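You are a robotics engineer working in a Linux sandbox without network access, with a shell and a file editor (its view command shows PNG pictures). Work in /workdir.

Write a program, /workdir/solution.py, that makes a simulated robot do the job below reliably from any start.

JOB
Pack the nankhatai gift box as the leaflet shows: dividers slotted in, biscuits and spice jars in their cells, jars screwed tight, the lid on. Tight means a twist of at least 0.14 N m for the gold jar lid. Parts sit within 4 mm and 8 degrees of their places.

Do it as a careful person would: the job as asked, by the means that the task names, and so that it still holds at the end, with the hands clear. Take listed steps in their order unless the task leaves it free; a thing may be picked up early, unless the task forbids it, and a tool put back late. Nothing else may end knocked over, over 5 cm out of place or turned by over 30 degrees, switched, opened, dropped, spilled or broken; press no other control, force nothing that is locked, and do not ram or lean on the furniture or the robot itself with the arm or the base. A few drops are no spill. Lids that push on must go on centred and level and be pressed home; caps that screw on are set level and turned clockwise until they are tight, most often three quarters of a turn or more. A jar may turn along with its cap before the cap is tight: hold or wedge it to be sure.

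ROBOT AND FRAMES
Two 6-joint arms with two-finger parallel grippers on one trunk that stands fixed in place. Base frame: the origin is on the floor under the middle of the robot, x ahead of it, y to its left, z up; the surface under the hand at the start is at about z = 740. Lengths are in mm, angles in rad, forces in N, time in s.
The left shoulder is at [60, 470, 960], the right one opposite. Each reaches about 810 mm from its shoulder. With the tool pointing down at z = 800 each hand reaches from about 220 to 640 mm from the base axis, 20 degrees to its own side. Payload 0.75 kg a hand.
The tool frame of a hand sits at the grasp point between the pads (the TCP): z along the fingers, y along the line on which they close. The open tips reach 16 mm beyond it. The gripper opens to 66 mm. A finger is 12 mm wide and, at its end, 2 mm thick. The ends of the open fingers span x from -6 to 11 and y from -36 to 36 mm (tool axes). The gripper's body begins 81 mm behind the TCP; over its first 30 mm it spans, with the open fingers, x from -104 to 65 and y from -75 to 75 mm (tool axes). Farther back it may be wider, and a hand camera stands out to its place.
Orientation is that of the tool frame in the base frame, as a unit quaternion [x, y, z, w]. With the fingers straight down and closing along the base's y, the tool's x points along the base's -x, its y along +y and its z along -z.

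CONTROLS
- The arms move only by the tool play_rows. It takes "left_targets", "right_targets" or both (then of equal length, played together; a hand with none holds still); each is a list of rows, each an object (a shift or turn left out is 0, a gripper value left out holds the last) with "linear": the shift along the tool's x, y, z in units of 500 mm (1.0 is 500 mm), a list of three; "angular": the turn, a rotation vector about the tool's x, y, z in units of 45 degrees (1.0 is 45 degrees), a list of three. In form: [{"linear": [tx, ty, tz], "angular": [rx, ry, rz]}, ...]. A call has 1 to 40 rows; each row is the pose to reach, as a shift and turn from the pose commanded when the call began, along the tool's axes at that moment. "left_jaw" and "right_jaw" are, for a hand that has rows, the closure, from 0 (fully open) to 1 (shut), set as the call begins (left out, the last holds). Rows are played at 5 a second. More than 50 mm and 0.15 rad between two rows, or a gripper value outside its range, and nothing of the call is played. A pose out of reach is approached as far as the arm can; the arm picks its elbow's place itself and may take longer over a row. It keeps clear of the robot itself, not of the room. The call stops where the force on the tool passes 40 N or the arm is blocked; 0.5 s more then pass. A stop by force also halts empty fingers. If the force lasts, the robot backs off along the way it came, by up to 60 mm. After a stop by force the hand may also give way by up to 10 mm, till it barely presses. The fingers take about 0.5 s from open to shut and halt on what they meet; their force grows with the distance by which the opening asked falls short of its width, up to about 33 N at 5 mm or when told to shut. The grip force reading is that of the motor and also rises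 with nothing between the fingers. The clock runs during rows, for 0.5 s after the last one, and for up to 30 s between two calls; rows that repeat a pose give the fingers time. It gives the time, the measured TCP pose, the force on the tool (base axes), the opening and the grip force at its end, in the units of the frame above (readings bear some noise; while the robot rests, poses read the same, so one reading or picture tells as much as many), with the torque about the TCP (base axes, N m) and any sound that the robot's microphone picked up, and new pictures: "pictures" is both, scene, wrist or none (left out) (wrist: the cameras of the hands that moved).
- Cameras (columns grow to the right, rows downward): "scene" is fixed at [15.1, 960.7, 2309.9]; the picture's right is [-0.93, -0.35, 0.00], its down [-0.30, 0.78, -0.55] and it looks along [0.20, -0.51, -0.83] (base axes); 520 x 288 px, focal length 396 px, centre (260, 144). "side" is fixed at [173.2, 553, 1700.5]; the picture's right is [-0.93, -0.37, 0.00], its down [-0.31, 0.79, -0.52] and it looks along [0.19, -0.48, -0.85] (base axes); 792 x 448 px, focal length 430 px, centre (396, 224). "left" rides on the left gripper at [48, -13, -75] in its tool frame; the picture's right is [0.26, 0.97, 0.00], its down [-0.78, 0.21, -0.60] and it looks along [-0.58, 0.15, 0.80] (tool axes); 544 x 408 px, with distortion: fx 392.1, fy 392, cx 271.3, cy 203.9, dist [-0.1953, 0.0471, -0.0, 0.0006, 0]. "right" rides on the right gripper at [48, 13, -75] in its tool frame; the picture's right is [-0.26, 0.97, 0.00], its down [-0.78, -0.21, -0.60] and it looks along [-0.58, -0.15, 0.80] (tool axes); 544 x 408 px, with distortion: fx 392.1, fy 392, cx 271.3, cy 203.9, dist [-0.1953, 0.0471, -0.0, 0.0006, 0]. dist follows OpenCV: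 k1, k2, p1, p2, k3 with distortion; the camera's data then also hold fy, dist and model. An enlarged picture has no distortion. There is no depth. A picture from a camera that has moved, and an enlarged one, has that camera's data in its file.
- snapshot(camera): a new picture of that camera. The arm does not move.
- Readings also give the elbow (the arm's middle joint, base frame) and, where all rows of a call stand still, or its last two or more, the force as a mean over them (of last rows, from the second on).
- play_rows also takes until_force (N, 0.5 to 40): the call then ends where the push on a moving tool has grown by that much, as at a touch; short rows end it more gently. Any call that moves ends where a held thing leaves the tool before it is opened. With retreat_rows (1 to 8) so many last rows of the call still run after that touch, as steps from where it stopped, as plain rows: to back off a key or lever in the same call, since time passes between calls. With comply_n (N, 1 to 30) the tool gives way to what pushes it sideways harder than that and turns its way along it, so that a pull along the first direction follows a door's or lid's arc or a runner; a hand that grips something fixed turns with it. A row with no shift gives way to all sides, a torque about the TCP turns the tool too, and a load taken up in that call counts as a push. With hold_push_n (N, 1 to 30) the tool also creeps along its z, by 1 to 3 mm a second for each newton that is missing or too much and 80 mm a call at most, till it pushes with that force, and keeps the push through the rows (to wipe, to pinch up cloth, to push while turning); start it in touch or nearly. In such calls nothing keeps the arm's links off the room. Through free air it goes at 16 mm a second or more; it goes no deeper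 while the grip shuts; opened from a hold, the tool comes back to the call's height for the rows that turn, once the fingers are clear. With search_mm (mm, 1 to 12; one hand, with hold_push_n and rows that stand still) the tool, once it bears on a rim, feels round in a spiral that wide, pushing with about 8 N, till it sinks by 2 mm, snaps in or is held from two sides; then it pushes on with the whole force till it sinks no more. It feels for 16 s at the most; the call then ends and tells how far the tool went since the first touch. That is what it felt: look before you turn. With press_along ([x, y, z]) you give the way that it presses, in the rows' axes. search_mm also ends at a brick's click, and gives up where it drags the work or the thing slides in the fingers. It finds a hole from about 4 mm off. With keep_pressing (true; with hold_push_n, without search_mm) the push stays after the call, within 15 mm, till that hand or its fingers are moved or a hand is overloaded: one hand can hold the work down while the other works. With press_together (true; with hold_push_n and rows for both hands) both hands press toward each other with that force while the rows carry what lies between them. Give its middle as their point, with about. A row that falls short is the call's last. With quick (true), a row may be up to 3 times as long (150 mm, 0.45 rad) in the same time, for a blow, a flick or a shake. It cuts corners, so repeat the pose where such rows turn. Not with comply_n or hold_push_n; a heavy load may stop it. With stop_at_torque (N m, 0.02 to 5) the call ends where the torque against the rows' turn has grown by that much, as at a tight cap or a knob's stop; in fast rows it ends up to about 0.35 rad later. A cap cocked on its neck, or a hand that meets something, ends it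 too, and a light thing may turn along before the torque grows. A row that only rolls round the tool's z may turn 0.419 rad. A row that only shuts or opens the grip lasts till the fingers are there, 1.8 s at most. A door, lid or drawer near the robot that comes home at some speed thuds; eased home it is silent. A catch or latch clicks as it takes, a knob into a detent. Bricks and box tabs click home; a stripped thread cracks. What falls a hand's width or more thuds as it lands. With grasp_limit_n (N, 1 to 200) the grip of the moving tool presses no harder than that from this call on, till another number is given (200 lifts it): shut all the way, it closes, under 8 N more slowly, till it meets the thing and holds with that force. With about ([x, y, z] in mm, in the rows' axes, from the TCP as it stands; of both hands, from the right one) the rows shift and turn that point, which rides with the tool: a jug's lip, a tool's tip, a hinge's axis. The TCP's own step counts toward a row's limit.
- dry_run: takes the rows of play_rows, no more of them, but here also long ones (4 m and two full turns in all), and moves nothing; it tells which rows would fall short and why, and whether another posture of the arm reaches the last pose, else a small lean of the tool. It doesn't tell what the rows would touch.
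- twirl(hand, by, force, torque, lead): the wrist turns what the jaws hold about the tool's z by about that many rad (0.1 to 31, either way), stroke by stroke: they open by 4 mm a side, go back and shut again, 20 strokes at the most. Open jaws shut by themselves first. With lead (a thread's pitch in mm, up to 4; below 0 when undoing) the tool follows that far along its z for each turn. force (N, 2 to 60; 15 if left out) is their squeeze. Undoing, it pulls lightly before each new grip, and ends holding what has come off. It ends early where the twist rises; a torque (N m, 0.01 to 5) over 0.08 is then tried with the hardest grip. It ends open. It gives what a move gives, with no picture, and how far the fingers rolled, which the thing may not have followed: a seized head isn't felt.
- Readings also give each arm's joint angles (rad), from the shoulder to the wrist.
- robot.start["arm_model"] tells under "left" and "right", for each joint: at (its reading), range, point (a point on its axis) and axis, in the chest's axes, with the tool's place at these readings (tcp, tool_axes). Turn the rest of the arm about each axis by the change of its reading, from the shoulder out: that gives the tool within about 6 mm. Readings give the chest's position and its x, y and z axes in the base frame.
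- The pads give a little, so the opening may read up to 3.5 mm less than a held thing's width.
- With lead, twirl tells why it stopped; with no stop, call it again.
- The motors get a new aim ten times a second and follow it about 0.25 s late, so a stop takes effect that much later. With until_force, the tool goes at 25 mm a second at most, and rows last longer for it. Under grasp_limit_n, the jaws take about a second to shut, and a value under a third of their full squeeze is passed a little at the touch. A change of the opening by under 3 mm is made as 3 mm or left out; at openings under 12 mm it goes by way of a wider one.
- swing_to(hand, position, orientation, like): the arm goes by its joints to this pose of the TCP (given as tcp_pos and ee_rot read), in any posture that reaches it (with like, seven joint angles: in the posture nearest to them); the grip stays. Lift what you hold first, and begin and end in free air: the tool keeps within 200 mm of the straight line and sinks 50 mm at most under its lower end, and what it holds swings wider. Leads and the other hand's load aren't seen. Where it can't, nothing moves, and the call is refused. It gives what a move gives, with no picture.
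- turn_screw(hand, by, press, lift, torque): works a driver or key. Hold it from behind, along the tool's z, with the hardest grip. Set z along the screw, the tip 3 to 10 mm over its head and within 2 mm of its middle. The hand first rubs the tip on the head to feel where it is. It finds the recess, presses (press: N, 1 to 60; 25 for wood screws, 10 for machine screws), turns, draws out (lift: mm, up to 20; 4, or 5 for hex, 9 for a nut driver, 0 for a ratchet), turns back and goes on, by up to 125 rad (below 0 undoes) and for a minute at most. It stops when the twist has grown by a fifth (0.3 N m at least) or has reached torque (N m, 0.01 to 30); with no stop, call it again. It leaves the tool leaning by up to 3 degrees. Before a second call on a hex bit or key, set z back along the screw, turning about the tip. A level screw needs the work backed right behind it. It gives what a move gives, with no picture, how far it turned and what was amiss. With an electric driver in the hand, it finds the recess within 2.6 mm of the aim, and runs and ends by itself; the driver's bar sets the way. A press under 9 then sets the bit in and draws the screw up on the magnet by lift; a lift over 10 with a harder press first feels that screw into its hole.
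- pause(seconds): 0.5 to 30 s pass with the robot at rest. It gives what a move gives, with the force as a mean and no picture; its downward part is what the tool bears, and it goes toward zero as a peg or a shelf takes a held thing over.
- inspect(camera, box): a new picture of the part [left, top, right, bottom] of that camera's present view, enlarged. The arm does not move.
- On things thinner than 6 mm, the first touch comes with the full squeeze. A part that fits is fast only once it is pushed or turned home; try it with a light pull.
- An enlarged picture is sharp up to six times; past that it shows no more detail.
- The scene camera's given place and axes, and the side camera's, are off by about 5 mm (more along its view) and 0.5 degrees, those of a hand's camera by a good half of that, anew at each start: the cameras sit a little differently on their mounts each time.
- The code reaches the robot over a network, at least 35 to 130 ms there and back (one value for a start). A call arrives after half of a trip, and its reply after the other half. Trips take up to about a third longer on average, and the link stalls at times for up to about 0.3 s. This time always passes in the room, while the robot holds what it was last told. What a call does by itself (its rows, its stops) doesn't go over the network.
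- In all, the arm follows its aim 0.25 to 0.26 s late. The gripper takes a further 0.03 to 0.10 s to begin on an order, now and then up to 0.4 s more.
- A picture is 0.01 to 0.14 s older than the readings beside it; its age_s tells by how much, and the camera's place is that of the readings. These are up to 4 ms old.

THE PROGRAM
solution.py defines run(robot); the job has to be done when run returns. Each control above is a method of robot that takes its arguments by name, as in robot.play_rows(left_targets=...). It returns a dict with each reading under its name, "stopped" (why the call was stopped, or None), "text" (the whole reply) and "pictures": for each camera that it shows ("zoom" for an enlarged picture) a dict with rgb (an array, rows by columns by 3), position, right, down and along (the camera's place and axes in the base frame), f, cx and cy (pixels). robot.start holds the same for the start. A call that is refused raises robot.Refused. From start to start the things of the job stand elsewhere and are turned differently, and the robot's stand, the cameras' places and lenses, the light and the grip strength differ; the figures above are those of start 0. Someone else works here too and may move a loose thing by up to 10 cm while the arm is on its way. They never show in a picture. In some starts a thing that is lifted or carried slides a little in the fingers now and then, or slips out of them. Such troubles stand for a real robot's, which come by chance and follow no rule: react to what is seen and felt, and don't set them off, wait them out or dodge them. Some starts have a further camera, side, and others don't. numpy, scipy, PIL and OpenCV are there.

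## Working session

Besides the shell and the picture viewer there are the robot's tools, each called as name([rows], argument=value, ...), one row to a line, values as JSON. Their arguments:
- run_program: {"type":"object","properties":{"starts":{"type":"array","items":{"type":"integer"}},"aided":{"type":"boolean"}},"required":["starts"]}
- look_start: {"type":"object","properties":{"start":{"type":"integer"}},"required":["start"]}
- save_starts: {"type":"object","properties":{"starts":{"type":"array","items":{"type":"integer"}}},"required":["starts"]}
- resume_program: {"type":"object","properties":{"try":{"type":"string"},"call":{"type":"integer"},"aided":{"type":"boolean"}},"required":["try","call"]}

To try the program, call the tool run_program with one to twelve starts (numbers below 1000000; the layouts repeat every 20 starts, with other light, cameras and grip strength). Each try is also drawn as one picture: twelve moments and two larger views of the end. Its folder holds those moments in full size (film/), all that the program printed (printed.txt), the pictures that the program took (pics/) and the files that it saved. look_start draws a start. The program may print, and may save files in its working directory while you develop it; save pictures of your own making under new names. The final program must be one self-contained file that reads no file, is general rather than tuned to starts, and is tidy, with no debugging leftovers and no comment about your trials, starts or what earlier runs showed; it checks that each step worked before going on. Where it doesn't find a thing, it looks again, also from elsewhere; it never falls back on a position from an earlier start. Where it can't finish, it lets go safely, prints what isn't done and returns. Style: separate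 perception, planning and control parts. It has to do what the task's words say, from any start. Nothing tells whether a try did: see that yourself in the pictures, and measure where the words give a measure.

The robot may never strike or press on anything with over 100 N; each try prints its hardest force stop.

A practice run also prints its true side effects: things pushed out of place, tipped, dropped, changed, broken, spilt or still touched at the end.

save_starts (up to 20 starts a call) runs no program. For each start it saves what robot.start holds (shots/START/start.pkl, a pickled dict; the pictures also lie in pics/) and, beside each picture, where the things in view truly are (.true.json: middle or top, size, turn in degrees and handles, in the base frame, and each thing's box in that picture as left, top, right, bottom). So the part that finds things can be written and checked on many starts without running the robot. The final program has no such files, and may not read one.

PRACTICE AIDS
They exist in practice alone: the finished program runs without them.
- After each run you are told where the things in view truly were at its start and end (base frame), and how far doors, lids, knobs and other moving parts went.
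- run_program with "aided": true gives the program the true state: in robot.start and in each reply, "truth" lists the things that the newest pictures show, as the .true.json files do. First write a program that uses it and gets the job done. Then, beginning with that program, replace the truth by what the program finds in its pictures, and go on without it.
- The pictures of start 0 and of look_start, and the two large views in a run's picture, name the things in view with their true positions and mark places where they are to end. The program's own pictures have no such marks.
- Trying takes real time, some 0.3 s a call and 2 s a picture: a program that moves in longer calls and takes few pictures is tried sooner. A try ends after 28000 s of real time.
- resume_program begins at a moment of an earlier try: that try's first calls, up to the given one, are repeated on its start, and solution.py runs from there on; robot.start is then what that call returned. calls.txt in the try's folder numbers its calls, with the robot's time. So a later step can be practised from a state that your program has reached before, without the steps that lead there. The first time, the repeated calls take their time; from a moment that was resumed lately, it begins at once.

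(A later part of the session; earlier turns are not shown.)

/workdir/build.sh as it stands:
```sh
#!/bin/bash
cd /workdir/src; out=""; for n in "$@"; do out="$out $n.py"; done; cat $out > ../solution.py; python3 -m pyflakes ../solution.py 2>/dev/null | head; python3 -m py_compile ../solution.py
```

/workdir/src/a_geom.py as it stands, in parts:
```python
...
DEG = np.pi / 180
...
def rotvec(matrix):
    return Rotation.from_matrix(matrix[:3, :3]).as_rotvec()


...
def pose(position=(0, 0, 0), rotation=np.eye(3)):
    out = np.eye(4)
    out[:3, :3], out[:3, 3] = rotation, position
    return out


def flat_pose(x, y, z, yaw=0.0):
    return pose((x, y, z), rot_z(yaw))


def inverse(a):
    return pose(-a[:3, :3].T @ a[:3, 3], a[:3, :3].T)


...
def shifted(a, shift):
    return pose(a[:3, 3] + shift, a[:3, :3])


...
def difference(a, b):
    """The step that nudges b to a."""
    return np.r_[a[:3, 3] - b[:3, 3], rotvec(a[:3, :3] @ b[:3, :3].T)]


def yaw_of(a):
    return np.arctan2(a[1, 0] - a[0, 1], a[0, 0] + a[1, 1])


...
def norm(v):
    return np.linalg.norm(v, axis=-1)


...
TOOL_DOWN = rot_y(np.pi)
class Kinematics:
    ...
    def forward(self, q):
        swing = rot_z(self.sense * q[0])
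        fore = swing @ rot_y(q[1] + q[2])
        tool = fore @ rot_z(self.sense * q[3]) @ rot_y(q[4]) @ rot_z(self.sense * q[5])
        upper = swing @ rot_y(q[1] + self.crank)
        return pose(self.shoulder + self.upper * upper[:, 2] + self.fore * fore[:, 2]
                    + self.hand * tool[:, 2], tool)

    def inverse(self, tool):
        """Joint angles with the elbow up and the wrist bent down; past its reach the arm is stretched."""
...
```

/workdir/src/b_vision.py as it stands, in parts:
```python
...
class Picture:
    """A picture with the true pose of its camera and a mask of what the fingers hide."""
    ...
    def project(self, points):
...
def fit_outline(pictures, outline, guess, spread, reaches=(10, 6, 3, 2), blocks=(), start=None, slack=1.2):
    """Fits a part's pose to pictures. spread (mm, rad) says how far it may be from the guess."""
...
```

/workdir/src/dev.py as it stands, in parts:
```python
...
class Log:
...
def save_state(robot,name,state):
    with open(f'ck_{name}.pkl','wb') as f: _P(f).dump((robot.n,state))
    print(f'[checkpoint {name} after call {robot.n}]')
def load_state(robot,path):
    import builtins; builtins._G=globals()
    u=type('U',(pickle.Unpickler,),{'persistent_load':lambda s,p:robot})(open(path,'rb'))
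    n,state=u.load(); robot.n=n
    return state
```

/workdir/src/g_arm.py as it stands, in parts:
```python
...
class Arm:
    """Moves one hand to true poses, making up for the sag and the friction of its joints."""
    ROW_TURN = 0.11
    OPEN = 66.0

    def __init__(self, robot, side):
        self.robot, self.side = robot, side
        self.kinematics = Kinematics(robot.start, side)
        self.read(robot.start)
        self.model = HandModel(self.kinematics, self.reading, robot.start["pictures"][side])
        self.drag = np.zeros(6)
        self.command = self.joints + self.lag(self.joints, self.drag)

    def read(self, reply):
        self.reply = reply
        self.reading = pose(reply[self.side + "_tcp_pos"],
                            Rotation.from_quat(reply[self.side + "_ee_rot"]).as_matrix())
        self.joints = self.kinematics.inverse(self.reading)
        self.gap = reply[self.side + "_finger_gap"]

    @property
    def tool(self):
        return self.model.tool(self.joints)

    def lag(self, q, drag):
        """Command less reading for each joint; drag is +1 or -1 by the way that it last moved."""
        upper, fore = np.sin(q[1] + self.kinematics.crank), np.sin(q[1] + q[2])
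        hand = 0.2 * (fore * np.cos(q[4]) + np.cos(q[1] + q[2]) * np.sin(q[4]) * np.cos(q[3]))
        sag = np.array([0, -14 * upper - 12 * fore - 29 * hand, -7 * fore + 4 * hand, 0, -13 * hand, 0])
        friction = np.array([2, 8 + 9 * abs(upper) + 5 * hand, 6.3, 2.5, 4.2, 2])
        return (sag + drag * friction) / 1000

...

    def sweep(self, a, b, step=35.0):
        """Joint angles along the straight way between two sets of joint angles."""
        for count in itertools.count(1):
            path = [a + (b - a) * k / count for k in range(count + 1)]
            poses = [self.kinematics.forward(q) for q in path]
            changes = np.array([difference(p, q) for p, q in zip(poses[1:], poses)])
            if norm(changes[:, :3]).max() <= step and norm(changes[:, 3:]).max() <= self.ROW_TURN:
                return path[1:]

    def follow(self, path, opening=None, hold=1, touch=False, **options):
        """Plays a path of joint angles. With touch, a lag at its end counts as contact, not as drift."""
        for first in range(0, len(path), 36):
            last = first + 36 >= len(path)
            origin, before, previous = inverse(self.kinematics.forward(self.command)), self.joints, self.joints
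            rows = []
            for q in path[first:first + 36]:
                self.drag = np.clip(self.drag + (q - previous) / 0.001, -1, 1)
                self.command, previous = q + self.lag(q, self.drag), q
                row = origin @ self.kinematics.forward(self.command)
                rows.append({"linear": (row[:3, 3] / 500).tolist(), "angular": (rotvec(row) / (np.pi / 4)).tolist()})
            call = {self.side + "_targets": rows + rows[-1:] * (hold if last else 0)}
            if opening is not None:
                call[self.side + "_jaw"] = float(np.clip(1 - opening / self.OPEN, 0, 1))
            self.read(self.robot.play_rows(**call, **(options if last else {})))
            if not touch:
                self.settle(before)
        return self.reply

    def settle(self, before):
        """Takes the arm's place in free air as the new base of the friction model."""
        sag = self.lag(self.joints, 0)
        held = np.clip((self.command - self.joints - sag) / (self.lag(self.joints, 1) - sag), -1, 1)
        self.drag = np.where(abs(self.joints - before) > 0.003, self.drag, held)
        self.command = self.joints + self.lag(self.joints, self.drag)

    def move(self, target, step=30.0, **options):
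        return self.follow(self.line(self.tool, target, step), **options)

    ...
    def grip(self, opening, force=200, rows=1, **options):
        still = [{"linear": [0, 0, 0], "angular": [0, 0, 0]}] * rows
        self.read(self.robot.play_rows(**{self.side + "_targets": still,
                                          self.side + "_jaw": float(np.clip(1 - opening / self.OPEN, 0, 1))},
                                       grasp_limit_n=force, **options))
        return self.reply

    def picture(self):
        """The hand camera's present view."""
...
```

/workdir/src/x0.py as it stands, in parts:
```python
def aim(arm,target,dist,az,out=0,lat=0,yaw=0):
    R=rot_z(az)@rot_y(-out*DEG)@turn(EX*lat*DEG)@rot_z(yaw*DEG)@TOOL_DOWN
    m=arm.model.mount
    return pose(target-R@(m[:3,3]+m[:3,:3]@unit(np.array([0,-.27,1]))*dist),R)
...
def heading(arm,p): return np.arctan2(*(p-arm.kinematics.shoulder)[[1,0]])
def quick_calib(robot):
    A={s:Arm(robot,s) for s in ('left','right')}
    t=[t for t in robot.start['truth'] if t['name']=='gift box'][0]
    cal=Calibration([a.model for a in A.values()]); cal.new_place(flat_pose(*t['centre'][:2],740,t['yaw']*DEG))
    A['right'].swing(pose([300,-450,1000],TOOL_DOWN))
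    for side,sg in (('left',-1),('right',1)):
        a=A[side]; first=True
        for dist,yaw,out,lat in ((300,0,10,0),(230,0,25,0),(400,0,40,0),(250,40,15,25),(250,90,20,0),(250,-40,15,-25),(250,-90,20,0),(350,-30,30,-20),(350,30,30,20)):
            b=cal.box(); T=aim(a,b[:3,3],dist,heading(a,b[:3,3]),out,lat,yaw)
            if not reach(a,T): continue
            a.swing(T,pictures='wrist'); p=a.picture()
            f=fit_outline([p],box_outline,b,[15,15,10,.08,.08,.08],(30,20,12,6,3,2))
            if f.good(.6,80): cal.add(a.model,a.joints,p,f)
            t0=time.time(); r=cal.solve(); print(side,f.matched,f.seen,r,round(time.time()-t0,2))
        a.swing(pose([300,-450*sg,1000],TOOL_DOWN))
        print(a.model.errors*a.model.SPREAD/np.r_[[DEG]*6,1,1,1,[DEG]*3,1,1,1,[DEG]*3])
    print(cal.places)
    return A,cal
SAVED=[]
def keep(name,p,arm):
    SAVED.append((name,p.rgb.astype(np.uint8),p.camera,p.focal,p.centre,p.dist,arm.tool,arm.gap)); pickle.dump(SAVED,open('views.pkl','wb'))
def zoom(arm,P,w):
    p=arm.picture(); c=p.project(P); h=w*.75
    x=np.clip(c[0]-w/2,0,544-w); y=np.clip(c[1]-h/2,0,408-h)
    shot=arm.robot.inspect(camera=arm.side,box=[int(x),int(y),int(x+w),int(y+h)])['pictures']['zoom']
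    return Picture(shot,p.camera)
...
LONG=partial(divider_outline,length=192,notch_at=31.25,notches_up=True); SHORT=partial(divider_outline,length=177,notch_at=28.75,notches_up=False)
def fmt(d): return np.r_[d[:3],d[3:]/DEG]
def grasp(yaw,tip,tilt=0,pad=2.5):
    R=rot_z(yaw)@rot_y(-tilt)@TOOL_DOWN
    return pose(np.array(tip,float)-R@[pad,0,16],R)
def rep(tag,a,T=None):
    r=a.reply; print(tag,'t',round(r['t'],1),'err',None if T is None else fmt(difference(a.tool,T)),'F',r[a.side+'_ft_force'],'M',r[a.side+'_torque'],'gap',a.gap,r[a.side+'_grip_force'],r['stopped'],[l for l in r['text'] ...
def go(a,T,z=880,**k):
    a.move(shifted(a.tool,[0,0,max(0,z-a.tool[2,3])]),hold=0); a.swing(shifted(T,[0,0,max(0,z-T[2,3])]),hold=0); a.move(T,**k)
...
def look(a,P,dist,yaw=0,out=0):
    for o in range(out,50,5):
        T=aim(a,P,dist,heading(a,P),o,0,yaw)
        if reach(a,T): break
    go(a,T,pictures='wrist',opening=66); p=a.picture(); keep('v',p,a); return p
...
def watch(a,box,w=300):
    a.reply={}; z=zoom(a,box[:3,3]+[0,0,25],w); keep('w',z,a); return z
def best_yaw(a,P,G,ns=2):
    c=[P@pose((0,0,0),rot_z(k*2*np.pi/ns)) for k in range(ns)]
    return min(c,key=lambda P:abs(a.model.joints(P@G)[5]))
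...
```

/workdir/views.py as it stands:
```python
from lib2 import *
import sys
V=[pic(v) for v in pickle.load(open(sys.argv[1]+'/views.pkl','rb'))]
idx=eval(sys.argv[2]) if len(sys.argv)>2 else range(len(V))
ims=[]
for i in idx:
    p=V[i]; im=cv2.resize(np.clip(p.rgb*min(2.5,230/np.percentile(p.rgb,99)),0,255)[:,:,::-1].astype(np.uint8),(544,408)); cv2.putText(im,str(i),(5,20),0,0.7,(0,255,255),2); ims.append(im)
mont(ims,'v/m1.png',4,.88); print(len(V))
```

```bash
cd /workdir && python3 - <<'E'
s=open('src/g_arm.py').read()
s=s.replace("friction = np.array([2, 8 + 9 * abs(upper) + 5 * hand, 6.3, 2.5, 4.2, 2])","friction = np.array([2.2, 8 + 9 * abs(upper) + 5 * hand, 5.4, 2.8, 3.2, 2.2])")
s=s.replace("(q - previous) / 0.001","(q - previous) / self.REVERSAL")
s=s.replace("    OPEN = 66.0\n","    OPEN = 66.0\n    REVERSAL = np.array([0.7, 0.7, 1.5, 2, 2, 2]) / 1000\n")
s=s.replace("self.read(self.robot.play_rows(**call, **(options if last else {})))","self.call(\"play_rows\", **call, **(options if last else {}))")
s=s.replace('''        self.read(self.robot.play_rows(**{self.side + "_targets": still,
                                          self.side + "_jaw": float(np.clip(1 - opening / self.OPEN, 0, 1))},
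                                       grasp_limit_n=force, **options))
        return self.reply
''','''        return self.call("play_rows", grasp_limit_n=force, **options, **{
            self.side + "_targets": still, self.side + "_jaw": float(np.clip(1 - opening / self.OPEN, 0, 1))})
''')
s=s.replace('''    @property
    def tool(self):''','''    def call(self, control, **arguments):
        reply = getattr(self.robot, control)(**arguments)
        self.read(reply)
        self.other.read(reply)
        return reply

    @property
    def tool(self):''')
open('src/g_arm.py','w').write(s)
s=open('src/x0.py').read()
s=s.replace("    t=[t for t in robot.start['truth'] if t['name']=='gift box'][0]\n","    A['left'].other,A['right'].other=A['right'],A['left']\n    t=[t for t in robot.start['truth'] if t['name']=='gift box'][0]\n")
s=s.replace("""    a.reply={}; z=zoom(a,box[:3,3]+[0,0,25],w); keep('w',z,a); return z""","""    cam=a.tool@a.model.mount; p=Picture(a.robot.start['pictures'][a.side] if not hasattr(a,'shot0') else a.shot0,cam); c=p.project(box[:3,3]+[0,0,25]); h=w*.75
    x=np.clip(c[0]-w/2,0,544-w); y=np.clip(c[1]-h/2,0,408-h)
    z=Picture(a.robot.inspect(camera=a.side,box=[int(x),int(y),int(x+w),int(y+h)])['pictures']['zoom'],cam); keep('w',z,a); return z""")
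s=s.replace("    return A,cal\n","    for a in A.values(): a.shot0=robot.start['pictures'][a.side]\n    return A,cal\n")
s+='''
def seebox(R,box,w=330):
    z=watch(R,box,w); fb=fit_outline([z],box_outline,box,[3,3,1,.003,.003,.02],(8,4,3,2)); print(' box',fmt(difference(fb.pose,box)),fb.matched,fb.seen)
    return z,flat_pose(*fb.pose[:2,3],740,yaw_of(fb.pose))
def observer(R,box,dist=430,out=20):
    T=aim(R,box[:3,3]+[0,0,25],dist,heading(R,box[:3,3]),out); m=R.model.mount
    go(R,T,opening=66)
'''
open('src/x0.py','w').write(s)
E
cat > src/x3.py <<'E'
def run(robot):
    robot=Log(robot); T0={n:[flat_pose(*t['centre'][:2],t['foot_top_z'][0],t['yaw']*DEG) for t in robot.start['truth'] if n in t['name']] for n in ('long','short','saffron','pistachio','clove','gold','rose','cocoa','cardamom','box lid')}
    A,cal=quick_calib(robot); L,R=A['left'],A['right']; box=cal.box()
    G=grasp(np.pi/2,(-96.5,0,12)); T=box@G
    go(L,shifted(T,[0,0,30]),opening=30); L.move(T,step=10); L.grip(0,20)
    new=flat_pose(360,25,740,-90*DEG); T=new@inverse(box)@L.tool
    L.move(T,step=8,touch=True); L.grip(30); L.move(shifted(L.tool,[0,0,60]))
    p=look(L,new[:3,3],300,0,10); f=fit_outline([p],box_outline,new,[10,10,.3,.002,.002,.1],(20,12,6,3,2)); box=f.pose; print('box',fmt(difference(box,new)),f.matched,f.seen)
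    observer(R,box); z,box=seebox(R,box)
    for name,i,ol,slot in (('long',0,LONG,flat_pose(0,28.75,6.3)),('long',1,LONG,flat_pose(0,-28.75,6.3)),('short',0,SHORT,flat_pose(31.25,0,6.3,np.pi/2)),('short',1,SHORT,flat_pose(-31.25,0,6.3,np.pi/2))):
        P=T0[name][i]; p=look(L,P[:3,3],240,0,15)
        f=fit_outline([p],ol,P,[3,3,.5,.005,.005,.02],(6,4,3,2)); print(name,i,'found',fmt(difference(f.pose,P)),f.matched,f.seen)
        G=grasp(0,(0,0,9)); P=best_yaw(L,f.pose,G); T=P@G
        go(L,shifted(T,[0,0,20]),opening=20); L.move(T,step=8); L.grip(0); rep('gripped',L,T); held=inverse(L.tool)@P; held[1,3]=0
        L.move(shifted(L.tool,[0,0,15]),step=5)
        S=best_yaw(L,box@slot,inverse(held)); T=shifted(S,[0,0,45])@inverse(held)
        go(L,T,z=850)
        for h in (26,16,8,0):
            T=shifted(S,[0,0,h])@inverse(held); L.move(T,step=4,touch=h<20); rep('down %d'%h,L,T)
        L.grip(16); go(L,pose([330,300,900],L.tool[:3,:3]))
        z,box=seebox(R,box); fd=fit_outline([z],ol,box@slot,[2,2,3,.02,.03,.02],(6,4,3,2))
        print(' after div',fmt(difference(fd.pose,box@slot)),fd.matched,fd.seen)
    save_state(robot,'div',(A,cal,T0,box))
    for name,x in (('saffron',-62.5),('pistachio',0),('clove',62.5)):
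        P=T0[name][0]; p=look(L,P[:3,3]+[0,0,30],150)
        f=fit_outline([p],jar_outline,P,[3,3,.5,.005,.005,.02],(8,4,3,2)); print(name,'found',fmt(difference(f.pose,P)),f.matched,f.seen)
        G=grasp(0,(0,0,23)); P=best_yaw(L,f.pose,G,4); T=P@G
        go(L,shifted(T,[0,0,30]),opening=66); L.move(T,step=8); L.grip(0,20); rep('gripped',L,T); held=inverse(L.tool)@P; held[1,3]=0
        S=best_yaw(L,box@flat_pose(x,0,6.3),inverse(held)); T=shifted(S,[0,0,50])@inverse(held)
        go(L,T,z=880,pictures='wrist'); p=L.picture(); keep('own',p,L); rep('hover',L,T)
        f=fit_outline([p],jar_outline,L.tool@held,[2,2,2,.03,.03,.03],(12,6,3,2)); print(' in hand',fmt(difference(f.pose,L.tool@held)),f.matched,f.seen)
        watch(R,shifted(L.tool,[0,0,-25]),120)
        for h in (26,8,0):
            T=shifted(S,[0,0,h])@inverse(held); L.move(T,step=5,touch=h<2); rep('down %d'%h,L,T)
        L.grip(56); L.move(shifted(L.tool,[0,0,60]))
    save_state(robot,'jar',(A,cal,T0,box))
E
./build.sh a_geom b_vision c_parts e_calib g_arm dev x0 x3
```

```text
(no output)
```

run_program(starts=[0], aided=true)

```text
start 0: the program crashed; ended at 306 s after 171 calls; force stops 0; side effects: none; picture: runs/013_start0/film.png
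truly, at the start (base frame, mm): gift box middle [434.0, 25.0, 753.0], turned -77.0 degrees; long divider middle [480.0, 300.0, 758.0], turned -90.0 degrees; long divider middle [520.0, 300.0, 758.0], turned -90.0 degrees; short divider middle [560.0, 300.0, 758.0], turned -90.0 degrees; short divider middle [600.0, 300.0, 758.0], turned -90.0 degrees; square saffron jar middle [415.0, 373.0, 770.0], turned -23.0 degrees; square pistachio jar middle [429.0, 249.0, 770.0], turned -77.0 degrees; square clove jar middle [518.0, 474.0, 762.0], turned 68.0 degrees; cardamom biscuit case middle [315.0, -338.0, 764.0], turned 177.0 degrees; rose biscuit case middle [288.0, -155.0, 764.0], turned -90.0 degrees; cocoa biscuit case middle [375.0, -438.0, 756.0], turned -171.0 degrees; cocoa biscuit case middle [360.0, -158.0, 764.0], turned 47.0 degrees; rose biscuit case middle [387.0, -337.0, 764.0], turned -90.0 degrees; cardamom biscuit case middle [317.0, -255.0, 764.0], turned -90.0 degrees; gift box lid middle [532.0, -255.0, 786.0], turned -90.0 degrees; gold jar lid middle [328.0, 417.0, 754.0], turned -39.0 degrees
truly, at the end (base frame, mm): gift box middle [365.0, 25.0, 753.0], turned -89.0 degrees; long divider middle [394.0, 26.0, 756.0], turned -88.0 degrees; long divider middle [336.0, 25.0, 756.0], turned -88.0 degrees; short divider middle [366.0, -6.0, 756.0], turned 1.0 degrees; short divider middle [364.0, 57.0, 756.0], turned 1.0 degrees; square saffron jar middle [363.0, 88.0, 768.0], turned -89.0 degrees; square pistachio jar middle [365.0, 25.0, 768.0], turned -179.0 degrees; square clove jar middle [366.0, -38.0, 768.0], turned 1.0 degrees; cardamom biscuit case middle [315.0, -338.0, 764.0], turned 177.0 degrees; rose biscuit case middle [288.0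, -155.0, 764.0], turned -90.0 degrees; cocoa biscuit case middle [375.0, -438.0, 756.0], turned -171.0 degrees; cocoa biscuit case middle [360.0, -158.0, 764.0], turned 47.0 degrees; rose biscuit case middle [387.0, -337.0, 764.0], turned -90.0 degrees; cardamom biscuit case middle [317.0, -255.0, 764.0], turned -90.0 degrees; gift box lid middle [532.0, -255.0, 786.0], turned -90.0 degrees; gold jar lid middle [328.0, 417.0, 754.0], turned -39.0 degrees
  0.06  0.06 -0.11] F [-1.8, 2.2, 6.3] M [0.14, -0.28, -0.04] gap 45.1 19.2 None []
hover t 272.1 err [ 0.55  0.49  1.02  0.1  -0.19 -0.06] F [0.7, -0.9, 2.8] M [0.15, 0.18, 0.0] gap 45.1 19.3 None []
 in hand [ 0.17  0.04 -0.01 -0.03 -0.06 -0.05] 61 73
down 26 t 274.4 err [ 0.47 -0.83  0.38 -0.1  -0.15 -0.06] F [0.7, -1.7, 3.6] M [0.24, 0.1, -0.03] gap 45.1 18.9 None []
down 8 t 276.0 err [-0.33  0.47 -0.32  0.12 -0.02 -0.18] F [0.2, -1.7, 1.8] M [0.24, 0.1, 0.01] gap 45.1 19.0 None []
down 0 t 277.3 err [-0.52  0.07  0.34 -0.13  0.07 -0.06] F [-1.6, 2.1, 3.9] M [0.15, 0.01, -0.05] gap 45.1 19.4 None []
clove found [-0.94  0.75  0.29  0.04 -0.1   0.36] 58 70
gripped t 292.7 err [-0.79  0.38 -0.76 -0.02  0.37  0.36] F [1.2, 0.2, 5.1] M [0.15, 0.26, -0.01] gap 45.1 18.7 None []
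hover t 299.6 err [ 3.11  1.73 -3.87  0.23  0.02  0.07] F [4.3, -6.1, 1.6] M [0.17, 0.19, 0.02] gap 45.1 18.2 None []
 in hand [-0.24  0.44  0.49  0.04  0.56  0.51] 62 76
down 26 t 301.7 err [ 0.48 -0.24  2.31 -0.04 -0.07  0.15] F [3.5, -3.7, 1.1] M [0.25, 0.08, 0.0] gap 45.1 18.8 None []
down 8 t 303.5 err [ 0.03 -0.4   1.   -0.36 -0.22 -0.12] F [1.7, -3.3, 1.7] M [0.29, 0.06, -0.01] gap 45.1 18.7 None []
down 0 t 304.8 err [ 0.43 -0.75  0.19  0.04  0.04 -0.18] F [-8.3, 12.9, 2.0] M [0.06, 0.0, 0.0] gap 45.1 18.6 None []
Traceback (most recent call last):
  File "solution.py", line 781, in run
    L.grip(56); L.move(shifted(L.tool,[0,0,60]))
                ~~~~~~^^^^^^^^^^^^^^^^^^^^^^^^^^
  File "solution.py", line 628, in move
    return self.follow(self.line(self.tool, target, step), **options)
           ~~~~~~~~~~~^^^^^^^^^^^^^^^^^^^^^^^^^^^^^^^^^^^^^^^^^^^^^^^
  File "solution.py", line 615, in follow
    self.call("play_rows", **call, **(options if last else {}))
    ~~~~~~~~~^^^^^^^^^^^^^^^^^^^^^^^^^^^^^^^^^^^^^^^^^^^^^^^^^^
  File "solution.py", line 569, in call
    reply = getattr(self.robot, control)(**arguments)
  File "solution.py", line 660, in f
    r=getattr(s._r,n)(**kw); s.n+=1; s.keep(n,kw,r); return r
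Refused: row 1 steps farther than a row can; nothing moved
```

```bash
cd /workdir && tail -n +22 runs/013_start0/printed.txt | sed 's/ M \[.*gap/ gap/' | head -44; python3 views.py runs/013_start0 "[1,9,10,11,12,14,15,17,18]"
```

```text
box [ 3.5   1.5  -0.   -0.02 -0.    1.43] 242 245
 box [ 0.28  0.65  0.18  0.01 -0.16  0.  ] 363 373
long 0 found [-0.61  1.13 -0.17 -0.04  0.03 -0.07] 94 94
gripped t 113.4 err [-0.07  0.95 -1.1  -0.04 -0.06  0.14] F [1.3, -0.3, 4.0] gap 1.7 32.7 None []
down 26 t 121.6 err [ 0.83 -1.15  1.47 -0.23 -0.28  0.33] F [0.3, 0.2, 3.1] gap 1.7 33.2 None []
down 16 t 123.0 err [ 0.1  -0.14  0.28  0.01 -0.17 -0.14] F [1.3, -1.9, 3.3] gap 1.7 33.0 None []
down 8 t 124.4 err [-0.37  0.16 -0.45 -0.08 -0.07 -0.36] F [0.8, -2.0, 3.3] gap 1.7 33.0 None []
down 0 t 125.7 err [ 0.47 -1.25  1.43 -0.33 -0.15 -0.22] F [-2.9, 3.5, 2.4] gap 1.7 33.1 None []
 box [ 0.76 -0.56  0.04  0.02 -0.15 -0.2 ] 350 371
 after div [ 2.22 -1.47 -2.79 -1.48 -0.42 -0.96] 74 111
long 1 found [-0.71  1.03  0.    0.    0.03  0.06] 94 94
gripped t 145.4 err [-0.09 -0.06 -0.64 -0.36  0.26  0.43] F [3.1, -0.4, 5.9] gap 1.7 32.8 None []
down 26 t 153.9 err [ 0.17  0.67 -0.8   0.14  0.21  0.03] F [0.5, 0.4, 3.7] gap 1.7 32.8 None []
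down 16 t 155.4 err [-0.5  -0.18 -0.37  0.21 -0.02 -0.03] F [-1.4, 1.2, 2.6] gap 1.7 33.3 None []
down 8 t 156.6 err [-0.11 -1.11  0.32 -0.12 -0.16 -0.24] F [0.1, -1.5, 3.8] gap 1.7 33.1 None []
down 0 t 158.0 err [-1.23  0.22  0.02  0.26  0.11 -0.12] F [-1.1, 1.8, 1.6] gap 1.7 33.0 None []
 box [-0.69  0.18 -0.37 -0.   -0.1   0.06] 332 368
 after div [ 0.65 -1.61 -3.05 -0.57  0.01 -0.23] 90 111
short 0 found [-0.72  1.67  0.09  0.03  0.01  0.06] 94 94
gripped t 177.5 err [-0.92 -0.88 -1.92 -0.19  0.27  0.07] F [2.2, -0.8, 5.2] gap 1.7 33.1 None []
down 26 t 187.2 err [-0.36 -0.13 -0.75  0.02 -0.09  0.04] F [-0.7, 1.5, 2.9] gap 1.7 33.2 None []
down 16 t 188.7 err [-0.42 -0.5  -0.89  0.02  0.16 -0.23] F [1.0, -1.4, 3.6] gap 1.7 33.1 None []
down 8 t 189.9 err [-0.27 -0.69 -0.11 -0.1   0.17 -0.16] F [-0.5, 0.2, 3.7] gap 1.7 32.9 None []
down 0 t 191.1 err [ 0.08 -0.   -0.39 -0.11  0.07 -0.1 ] F [-1.4, 1.0, 3.8] gap 1.7 33.3 None []
 box [ 0.37 -0.5  -0.46 -0.04 -0.06 -0.01] 324 368
 after div [-1.62 -0.05 -3.14 -0.71 -0.04  0.76] 40 108
short 1 found [-1.22  1.08 -0.06  0.   -0.04 -0.11] 94 94
gripped t 209.5 err [ 0.16  0.88 -0.24  0.04  0.17  0.1 ] F [-1.0, 0.2, 5.8] gap 1.7 33.4 None []
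down 26 t 218.9 err [ 0.53 -0.    1.35  0.07 -0.16  0.11] F [1.1, -1.1, 3.7] gap 1.7 32.9 None []
down 16 t 220.3 err [-0.39 -0.63  1.02 -0.18 -0.14  0.16] F [0.6, -1.0, 3.4] gap 1.7 33.2 None []
down 8 t 221.8 err [-0.55 -0.14  0.11 -0.08  0.   -0.  ] F [-0.5, 0.1, 3.3] gap 1.7 32.3 None []
down 0 t 223.2 err [-0.59  0.37  0.21  0.14  0.14 -0.03] F [-4.1, 4.5, 2.9] gap 1.7 32.9 None []
 box [-0.06 -0.13 -0.51 -0.06 -0.02  0.  ] 306 368
 after div [-1.01 -0.42 -2.67 -0.96  0.01  0.93] 54 108
[checkpoint div after call 120]
saffron found [-0.84  0.98  0.43 -0.05 -0.12 -0.43] 62 70
gripped t 239.7 err [-0.94  1.34 -1.32  0.28 -0.14  0.47] F [1.7, 0.6, 4.0] gap 45.1 19.3 None []
hover t 245.3 err [ 4.15  1.62  0.28  0.06 -0.33 -0.12] F [0.4, -1.2, 2.1] gap 45.1 18.8 None []
 in hand [-0.3   0.15  0.36  0.    0.29 -0.02] 64 76
down 26 t 247.3 err [-0.6  -0.97 -0.39 -0.18 -0.11  0.19] F [1.6, -0.8, 2.7] gap 45.1 19.3 None []
down 8 t 249.0 err [ 0.15  0.5  -0.52  0.02  0.19  0.18] F [1.2, -1.4, 2.1] gap 45.1 19.0 None []
down 0 t 250.2 err [-0.58  0.13  0.02  0.25 -0.03 -0.27] F [1.8, 0.1, 4.3] gap 45.1 18.9 None []
pistachio found [-0.79  1.14  0.49  0.01 -0.19 -0.49] 58 70
gripped t 265.4 err [ 0.27  1.16 -1.11  0.06  0.06 -0.11] F [-1.8, 2.2, 6.3] gap 45.1 19.2 None []
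19
```

View /workdir/v/m1.png

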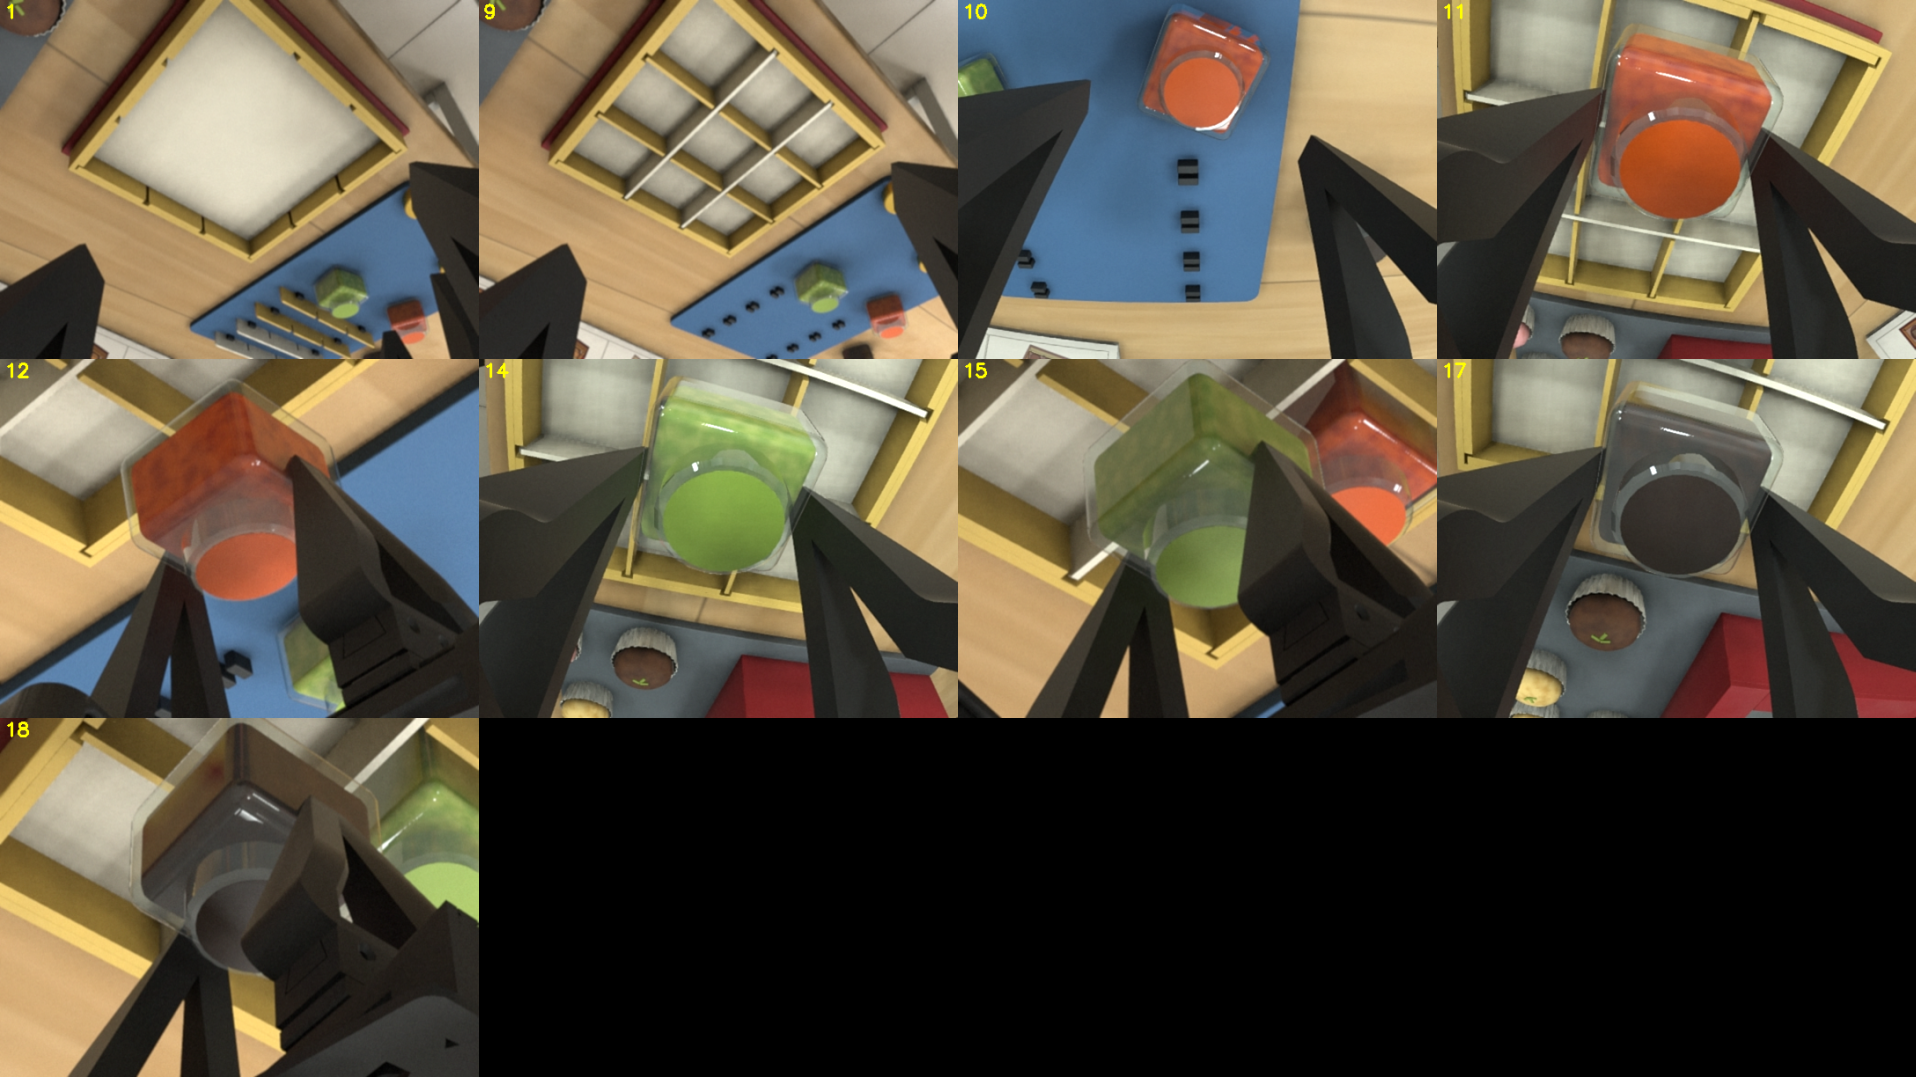

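```bash
cd /workdir && python3 - <<'E'
s=open('src/g_arm.py').read()
a=s.index("    def follow("); b=s.index("    def settle(")
s=s[:a]+'''    def follow(self, path, opening=None, hold=1, touch=False, **options):
        """Plays a path of joint angles. With touch, a lag at its end counts as contact, not as drift."""
        before, commands = self.joints, [self.command]
        for previous, q in zip([self.joints] + path, path):
            self.drag = np.clip(self.drag + (q - previous) / self.REVERSAL, -1, 1)
            commands += self.sweep(commands[-1], q + self.lag(q, self.drag), 48.0, 0.14)
        commands = commands[1:] + commands[-1:] * hold
        while commands:
            origin, part, commands = inverse(self.kinematics.forward(self.command)), commands[:40], commands[40:]
            self.command = part[-1]
            rows = [origin @ self.kinematics.forward(q) for q in part]
            call = {self.side + "_targets": [{"linear": (row[:3, 3] / 500).tolist(),
                                              "angular": (rotvec(row) / (np.pi / 4)).tolist()} for row in rows]}
            if opening is not None:
                call[self.side + "_jaw"] = float(np.clip(1 - opening / self.OPEN, 0, 1))
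            self.call("play_rows", **call, **({} if commands else options))
        if not touch:
            self.settle(before)
        return self.reply

'''+s[b:]
s=s.replace("def sweep(self, a, b, step=35.0):","def sweep(self, a, b, step=35.0, angle=ROW_TURN):").replace("norm(changes[:, 3:]).max() <= self.ROW_TURN","norm(changes[:, 3:]).max() <= angle")
open('src/g_arm.py','w').write(s)
s=open('src/x0.py').read()
s+='''
def resume(robot,ck):
    robot=Log(robot); st=load_state(robot,'/workdir/runs/'+ck)
    for a in st[0].values(): a.read(robot.start); a.drag=np.zeros(6); a.command=a.joints+a.lag(a.joints,0)
    return (robot,)+tuple(st)
'''
open('src/x0.py','w').write(s)
E
cat > src/x5.py <<'E'
def run(robot):
    robot,A,cal,T0,box=resume(robot,'013_start0/ck_div.pkl'); L,R=A['left'],A['right']
    L.move(shifted(L.tool,[0,0,90]))
    for k,(cx,cy) in enumerate(((328,417),(322,329),(292,203))):
        x=(-62.5,0,62.5)[k]
        J=box@flat_pose(x,0,6.3); p=look(L,J[:3,3]+[0,0,40],150)
        f=fit_outline([p],jar_outline,J,[3,3,.3,.003,.003,.05],(12,6,3,2)); print('jar',fmt(difference(f.pose,J)),f.matched,f.seen); J=f.pose
        P=flat_pose(cx,cy,748); p=look(L,P[:3,3]+[0,0,12],150)
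        f=fit_outline([p],cap_outline,P,[10,10,.5,.005,.005,.02],(40,20,8,4,2)); print('cap',fmt(difference(f.pose,P)),f.matched,f.seen)
        P=flat_pose(*f.pose[:2,3],748,heading(L,P[:3,3])); G=grasp(0,(0,0,3),pad=0); T=P@G
        go(L,shifted(T,[0,0,30]),opening=60); L.move(T,step=8); L.grip(0,15); rep('gripped',L,T); held=inverse(L.tool)@P; held[1,3]=0
        S=flat_pose(*J[:2,3],746.3,heading(L,J[:3,3])); T=shifted(S,[0,0,70])@inverse(held)
        go(L,T,z=880,pictures='wrist'); p=L.picture(); keep('own',p,L)
        f=fit_outline([p],cap_outline,L.tool@held,[2,2,2,.03,.03,.03],(12,6,3,2)); print(' in hand',fmt(difference(f.pose,L.tool@held)),f.matched,f.seen)
        for h in (55,47,42,38,34,30):
            T=shifted(S,[0,0,h])@inverse(held); L.move(T,step=4,touch=h<45); rep('down %d'%h,L,T)
            if L.tool[2,3]-T[2,3]>3: break
        watch(R,shifted(J,[0,0,10]),110)
        if k==0: save_state(robot,'cap0',(A,cal,T0,box))
        before=L.tool
        r=L.call('twirl',hand='left',by=9,force=15,torque=(.2,.25,.3)[k],lead=3); rep('twirl',L,before)
        watch(R,shifted(J,[0,0,10]),110)
        L.drag=np.zeros(6); L.command=L.joints+L.lag(L.joints,0)
        L.move(shifted(L.tool,[0,0,90]),opening=56)
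        p=look(L,J[:3,3]+[0,0,40],150)
    go(L,pose([330,300,900],TOOL_DOWN)); z,box=seebox(R,box)
    save_state(robot,'caps',(A,cal,T0,box))
E
./build.sh a_geom b_vision c_parts e_calib g_arm dev x0 x5; tail -3 runs/013_start0/calls.txt | cut -c1-200
```

```text
168 303.5 s play_rows
169 304.8 s play_rows
170 305.8 s play_rows
```

resume_program(try="013_start0", call=170, aided=true)

```text
start 0: the program ran to its end; ended at 572 s after 81 calls; force stops 0; side effects: none; picture: runs/014_start0/film.png
truly, at the start (base frame, mm): gift box middle [434.0, 25.0, 753.0], turned -77.0 degrees; long divider middle [480.0, 300.0, 758.0], turned -90.0 degrees; long divider middle [520.0, 300.0, 758.0], turned -90.0 degrees; short divider middle [560.0, 300.0, 758.0], turned -90.0 degrees; short divider middle [600.0, 300.0, 758.0], turned -90.0 degrees; square saffron jar middle [415.0, 373.0, 770.0], turned -23.0 degrees; square pistachio jar middle [429.0, 249.0, 770.0], turned -77.0 degrees; square clove jar middle [518.0, 474.0, 762.0], turned 68.0 degrees; cardamom biscuit case middle [315.0, -338.0, 764.0], turned 177.0 degrees; rose biscuit case middle [288.0, -155.0, 764.0], turned -90.0 degrees; cocoa biscuit case middle [375.0, -438.0, 756.0], turned -171.0 degrees; cocoa biscuit case middle [360.0, -158.0, 764.0], turned 47.0 degrees; rose biscuit case middle [387.0, -337.0, 764.0], turned -90.0 degrees; cardamom biscuit case middle [317.0, -255.0, 764.0], turned -90.0 degrees; gift box lid middle [532.0, -255.0, 786.0], turned -90.0 degrees; gold jar lid middle [328.0, 417.0, 754.0], turned -39.0 degrees
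truly, at the end (base frame, mm): gift box middle [369.0, 10.0, 753.0], turned -93.0 degrees; long divider middle [398.0, 9.0, 756.0], turned -93.0 degrees; long divider middle [340.0, 11.0, 756.0], turned -93.0 degrees; short divider middle [367.0, -21.0, 756.0], turned -2.0 degrees; short divider middle [370.0, 41.0, 756.0], turned -2.0 degrees; square saffron jar middle [372.0, 74.0, 768.0], turned -108.0 degrees; square pistachio jar middle [367.0, 6.0, 775.0], turned -15.0 degrees; square clove jar middle [366.0, -54.0, 768.0], turned -21.0 degrees; cardamom biscuit case middle [315.0, -338.0, 764.0], turned 177.0 degrees; rose biscuit case middle [288.0, -155.0, 764.0], turned -90.0 degrees; cocoa biscuit case middle [375.0, -438.0, 756.0], turned -171.0 degrees; cocoa biscuit case middle [360.0, -158.0, 764.0], turned 47.0 degrees; rose biscuit case middle [387.0, -337.0, 764.0], turned -90.0 degrees; cardamom biscuit case middle [317.0, -255.0, 764.0], turned -90.0 degrees; gift box lid middle [532.0, -255.0, 786.0], turned -90.0 degrees; gold jar lid middle [372.0, 74.0, 789.0], turned 128.0 degrees
.2 ] F [-0.2, 1.3, 2.7] M [0.14, 0.15, 0.0] gap 41.4 12.1 None []
down 34 t 335.4 err [ 0.87 -0.72  3.23 -0.14 -0.23  0.33] F [-0.4, 1.1, 8.2] M [0.18, 0.14, 0.0] gap 41.4 12.4 None []
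[checkpoint cap0 after call 141]
twirl t 390.2 err [   1.16   -1.72  -18.91    1.65    0.28 -149.61] F [-2.0, 2.8, 0.9] M [-0.16, -0.09, 0.02] gap 65.9 0.0 the twist at the wrist rose to the torque asked for ['fingers rolled: 2.95', 'strokes: 4', 'stopped: the twist at the wrist rose to the torque asked for']
jar [-1.13 -5.28  0.12  0.02 -0.02 -2.66] 64 70
cap [-3.16  0.03  0.7  -0.01 -0.09  0.  ] 35 48
gripped t 414.6 err [-1.26  0.74 -1.19  0.28 -0.05 -0.11] F [-2.7, 1.5, 3.9] M [-0.11, -0.23, -0.01] gap 40.5 12.1 None []
 in hand [-0.   -0.38  1.72  0.29  0.38  0.  ] 34 34
down 55 t 421.8 err [-0.22 -0.35 -0.4  -0.06 -0.18  0.06] F [1.4, -1.6, 2.8] M [0.26, 0.07, -0.08] gap 40.5 12.4 None []
down 47 t 423.1 err [-0.85  0.18 -0.12  0.2   0.09 -0.03] F [0.9, -3.0, 2.5] M [0.22, 0.07, -0.03] gap 40.5 12.0 None []
down 42 t 424.3 err [ 0.42  0.77  0.09  0.14  0.   -0.06] F [0.6, -1.0, 3.1] M [0.25, 0.1, -0.03] gap 40.5 12.9 None []
down 38 t 425.5 err [ 0.39  0.98 -0.42  0.19  0.11 -0.08] F [-1.1, 3.3, 3.3] M [0.18, 0.16, -0.03] gap 40.5 12.6 None []
down 34 t 426.6 err [ 1.06 -0.35  3.09 -0.07 -0.14 -0.04] F [1.4, 0.2, 8.0] M [0.2, 0.06, -0.04] gap 40.5 12.4 None []
twirl t 490.9 err [  -1.53   -1.26  -16.97    1.52    3.92 -178.21] F [2.9, -3.2, 1.5] M [0.16, 0.26, 0.02] gap 65.9 0.1 None ['fingers rolled: 2.67', 'strokes: 5']
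jar [ 0.26 -3.96  0.03  0.   -0.   -1.71] 25 70
cap [-0.    2.03  0.62 -0.05 -0.07  0.  ] 34 48
gripped t 515.8 err [ 0.05  0.39 -0.65 -0.15 -0.01  0.06] F [-0.4, 1.6, 2.6] M [-0.22, -0.14, 0.02] gap 40.7 13.0 None []
 in hand [-0.29  0.54  1.17 -0.4  -0.3   0.  ] 35 35
down 55 t 523.4 err [ 0.96  0.33 -1.22 -0.05 -0.08  0.03] F [2.5, -5.3, 2.1] M [0.23, 0.09, -0.02] gap 40.7 12.6 None []
down 47 t 524.6 err [ 0.46  1.15 -1.1   0.04 -0.13  0.05] F [3.7, -4.3, 2.2] M [0.26, 0.06, -0.03] gap 40.7 12.7 None []
down 42 t 525.8 err [ 0.84 -0.54  3.58 -0.06 -0.07  0.08] F [-5.7, 9.1, 1.8] M [0.21, 0.09, -0.02] gap 40.7 13.0 None []
twirl t 556.8 err [ -10.22   -4.16  -17.96    1.58    1.52 -178.32] F [4.9, -6.9, -0.1] M [0.23, 0.19, 0.04] gap 54.6 16.3 the arm has no room for the strokes ['fingers rolled: 2.862', 'strokes: 5', 'stopped: the arm has no room for the strokes']
 box [ 4.24  1.02 -0.22 -0.01 -0.04 -3.85] 143 373
[checkpoint caps after call 201]
```

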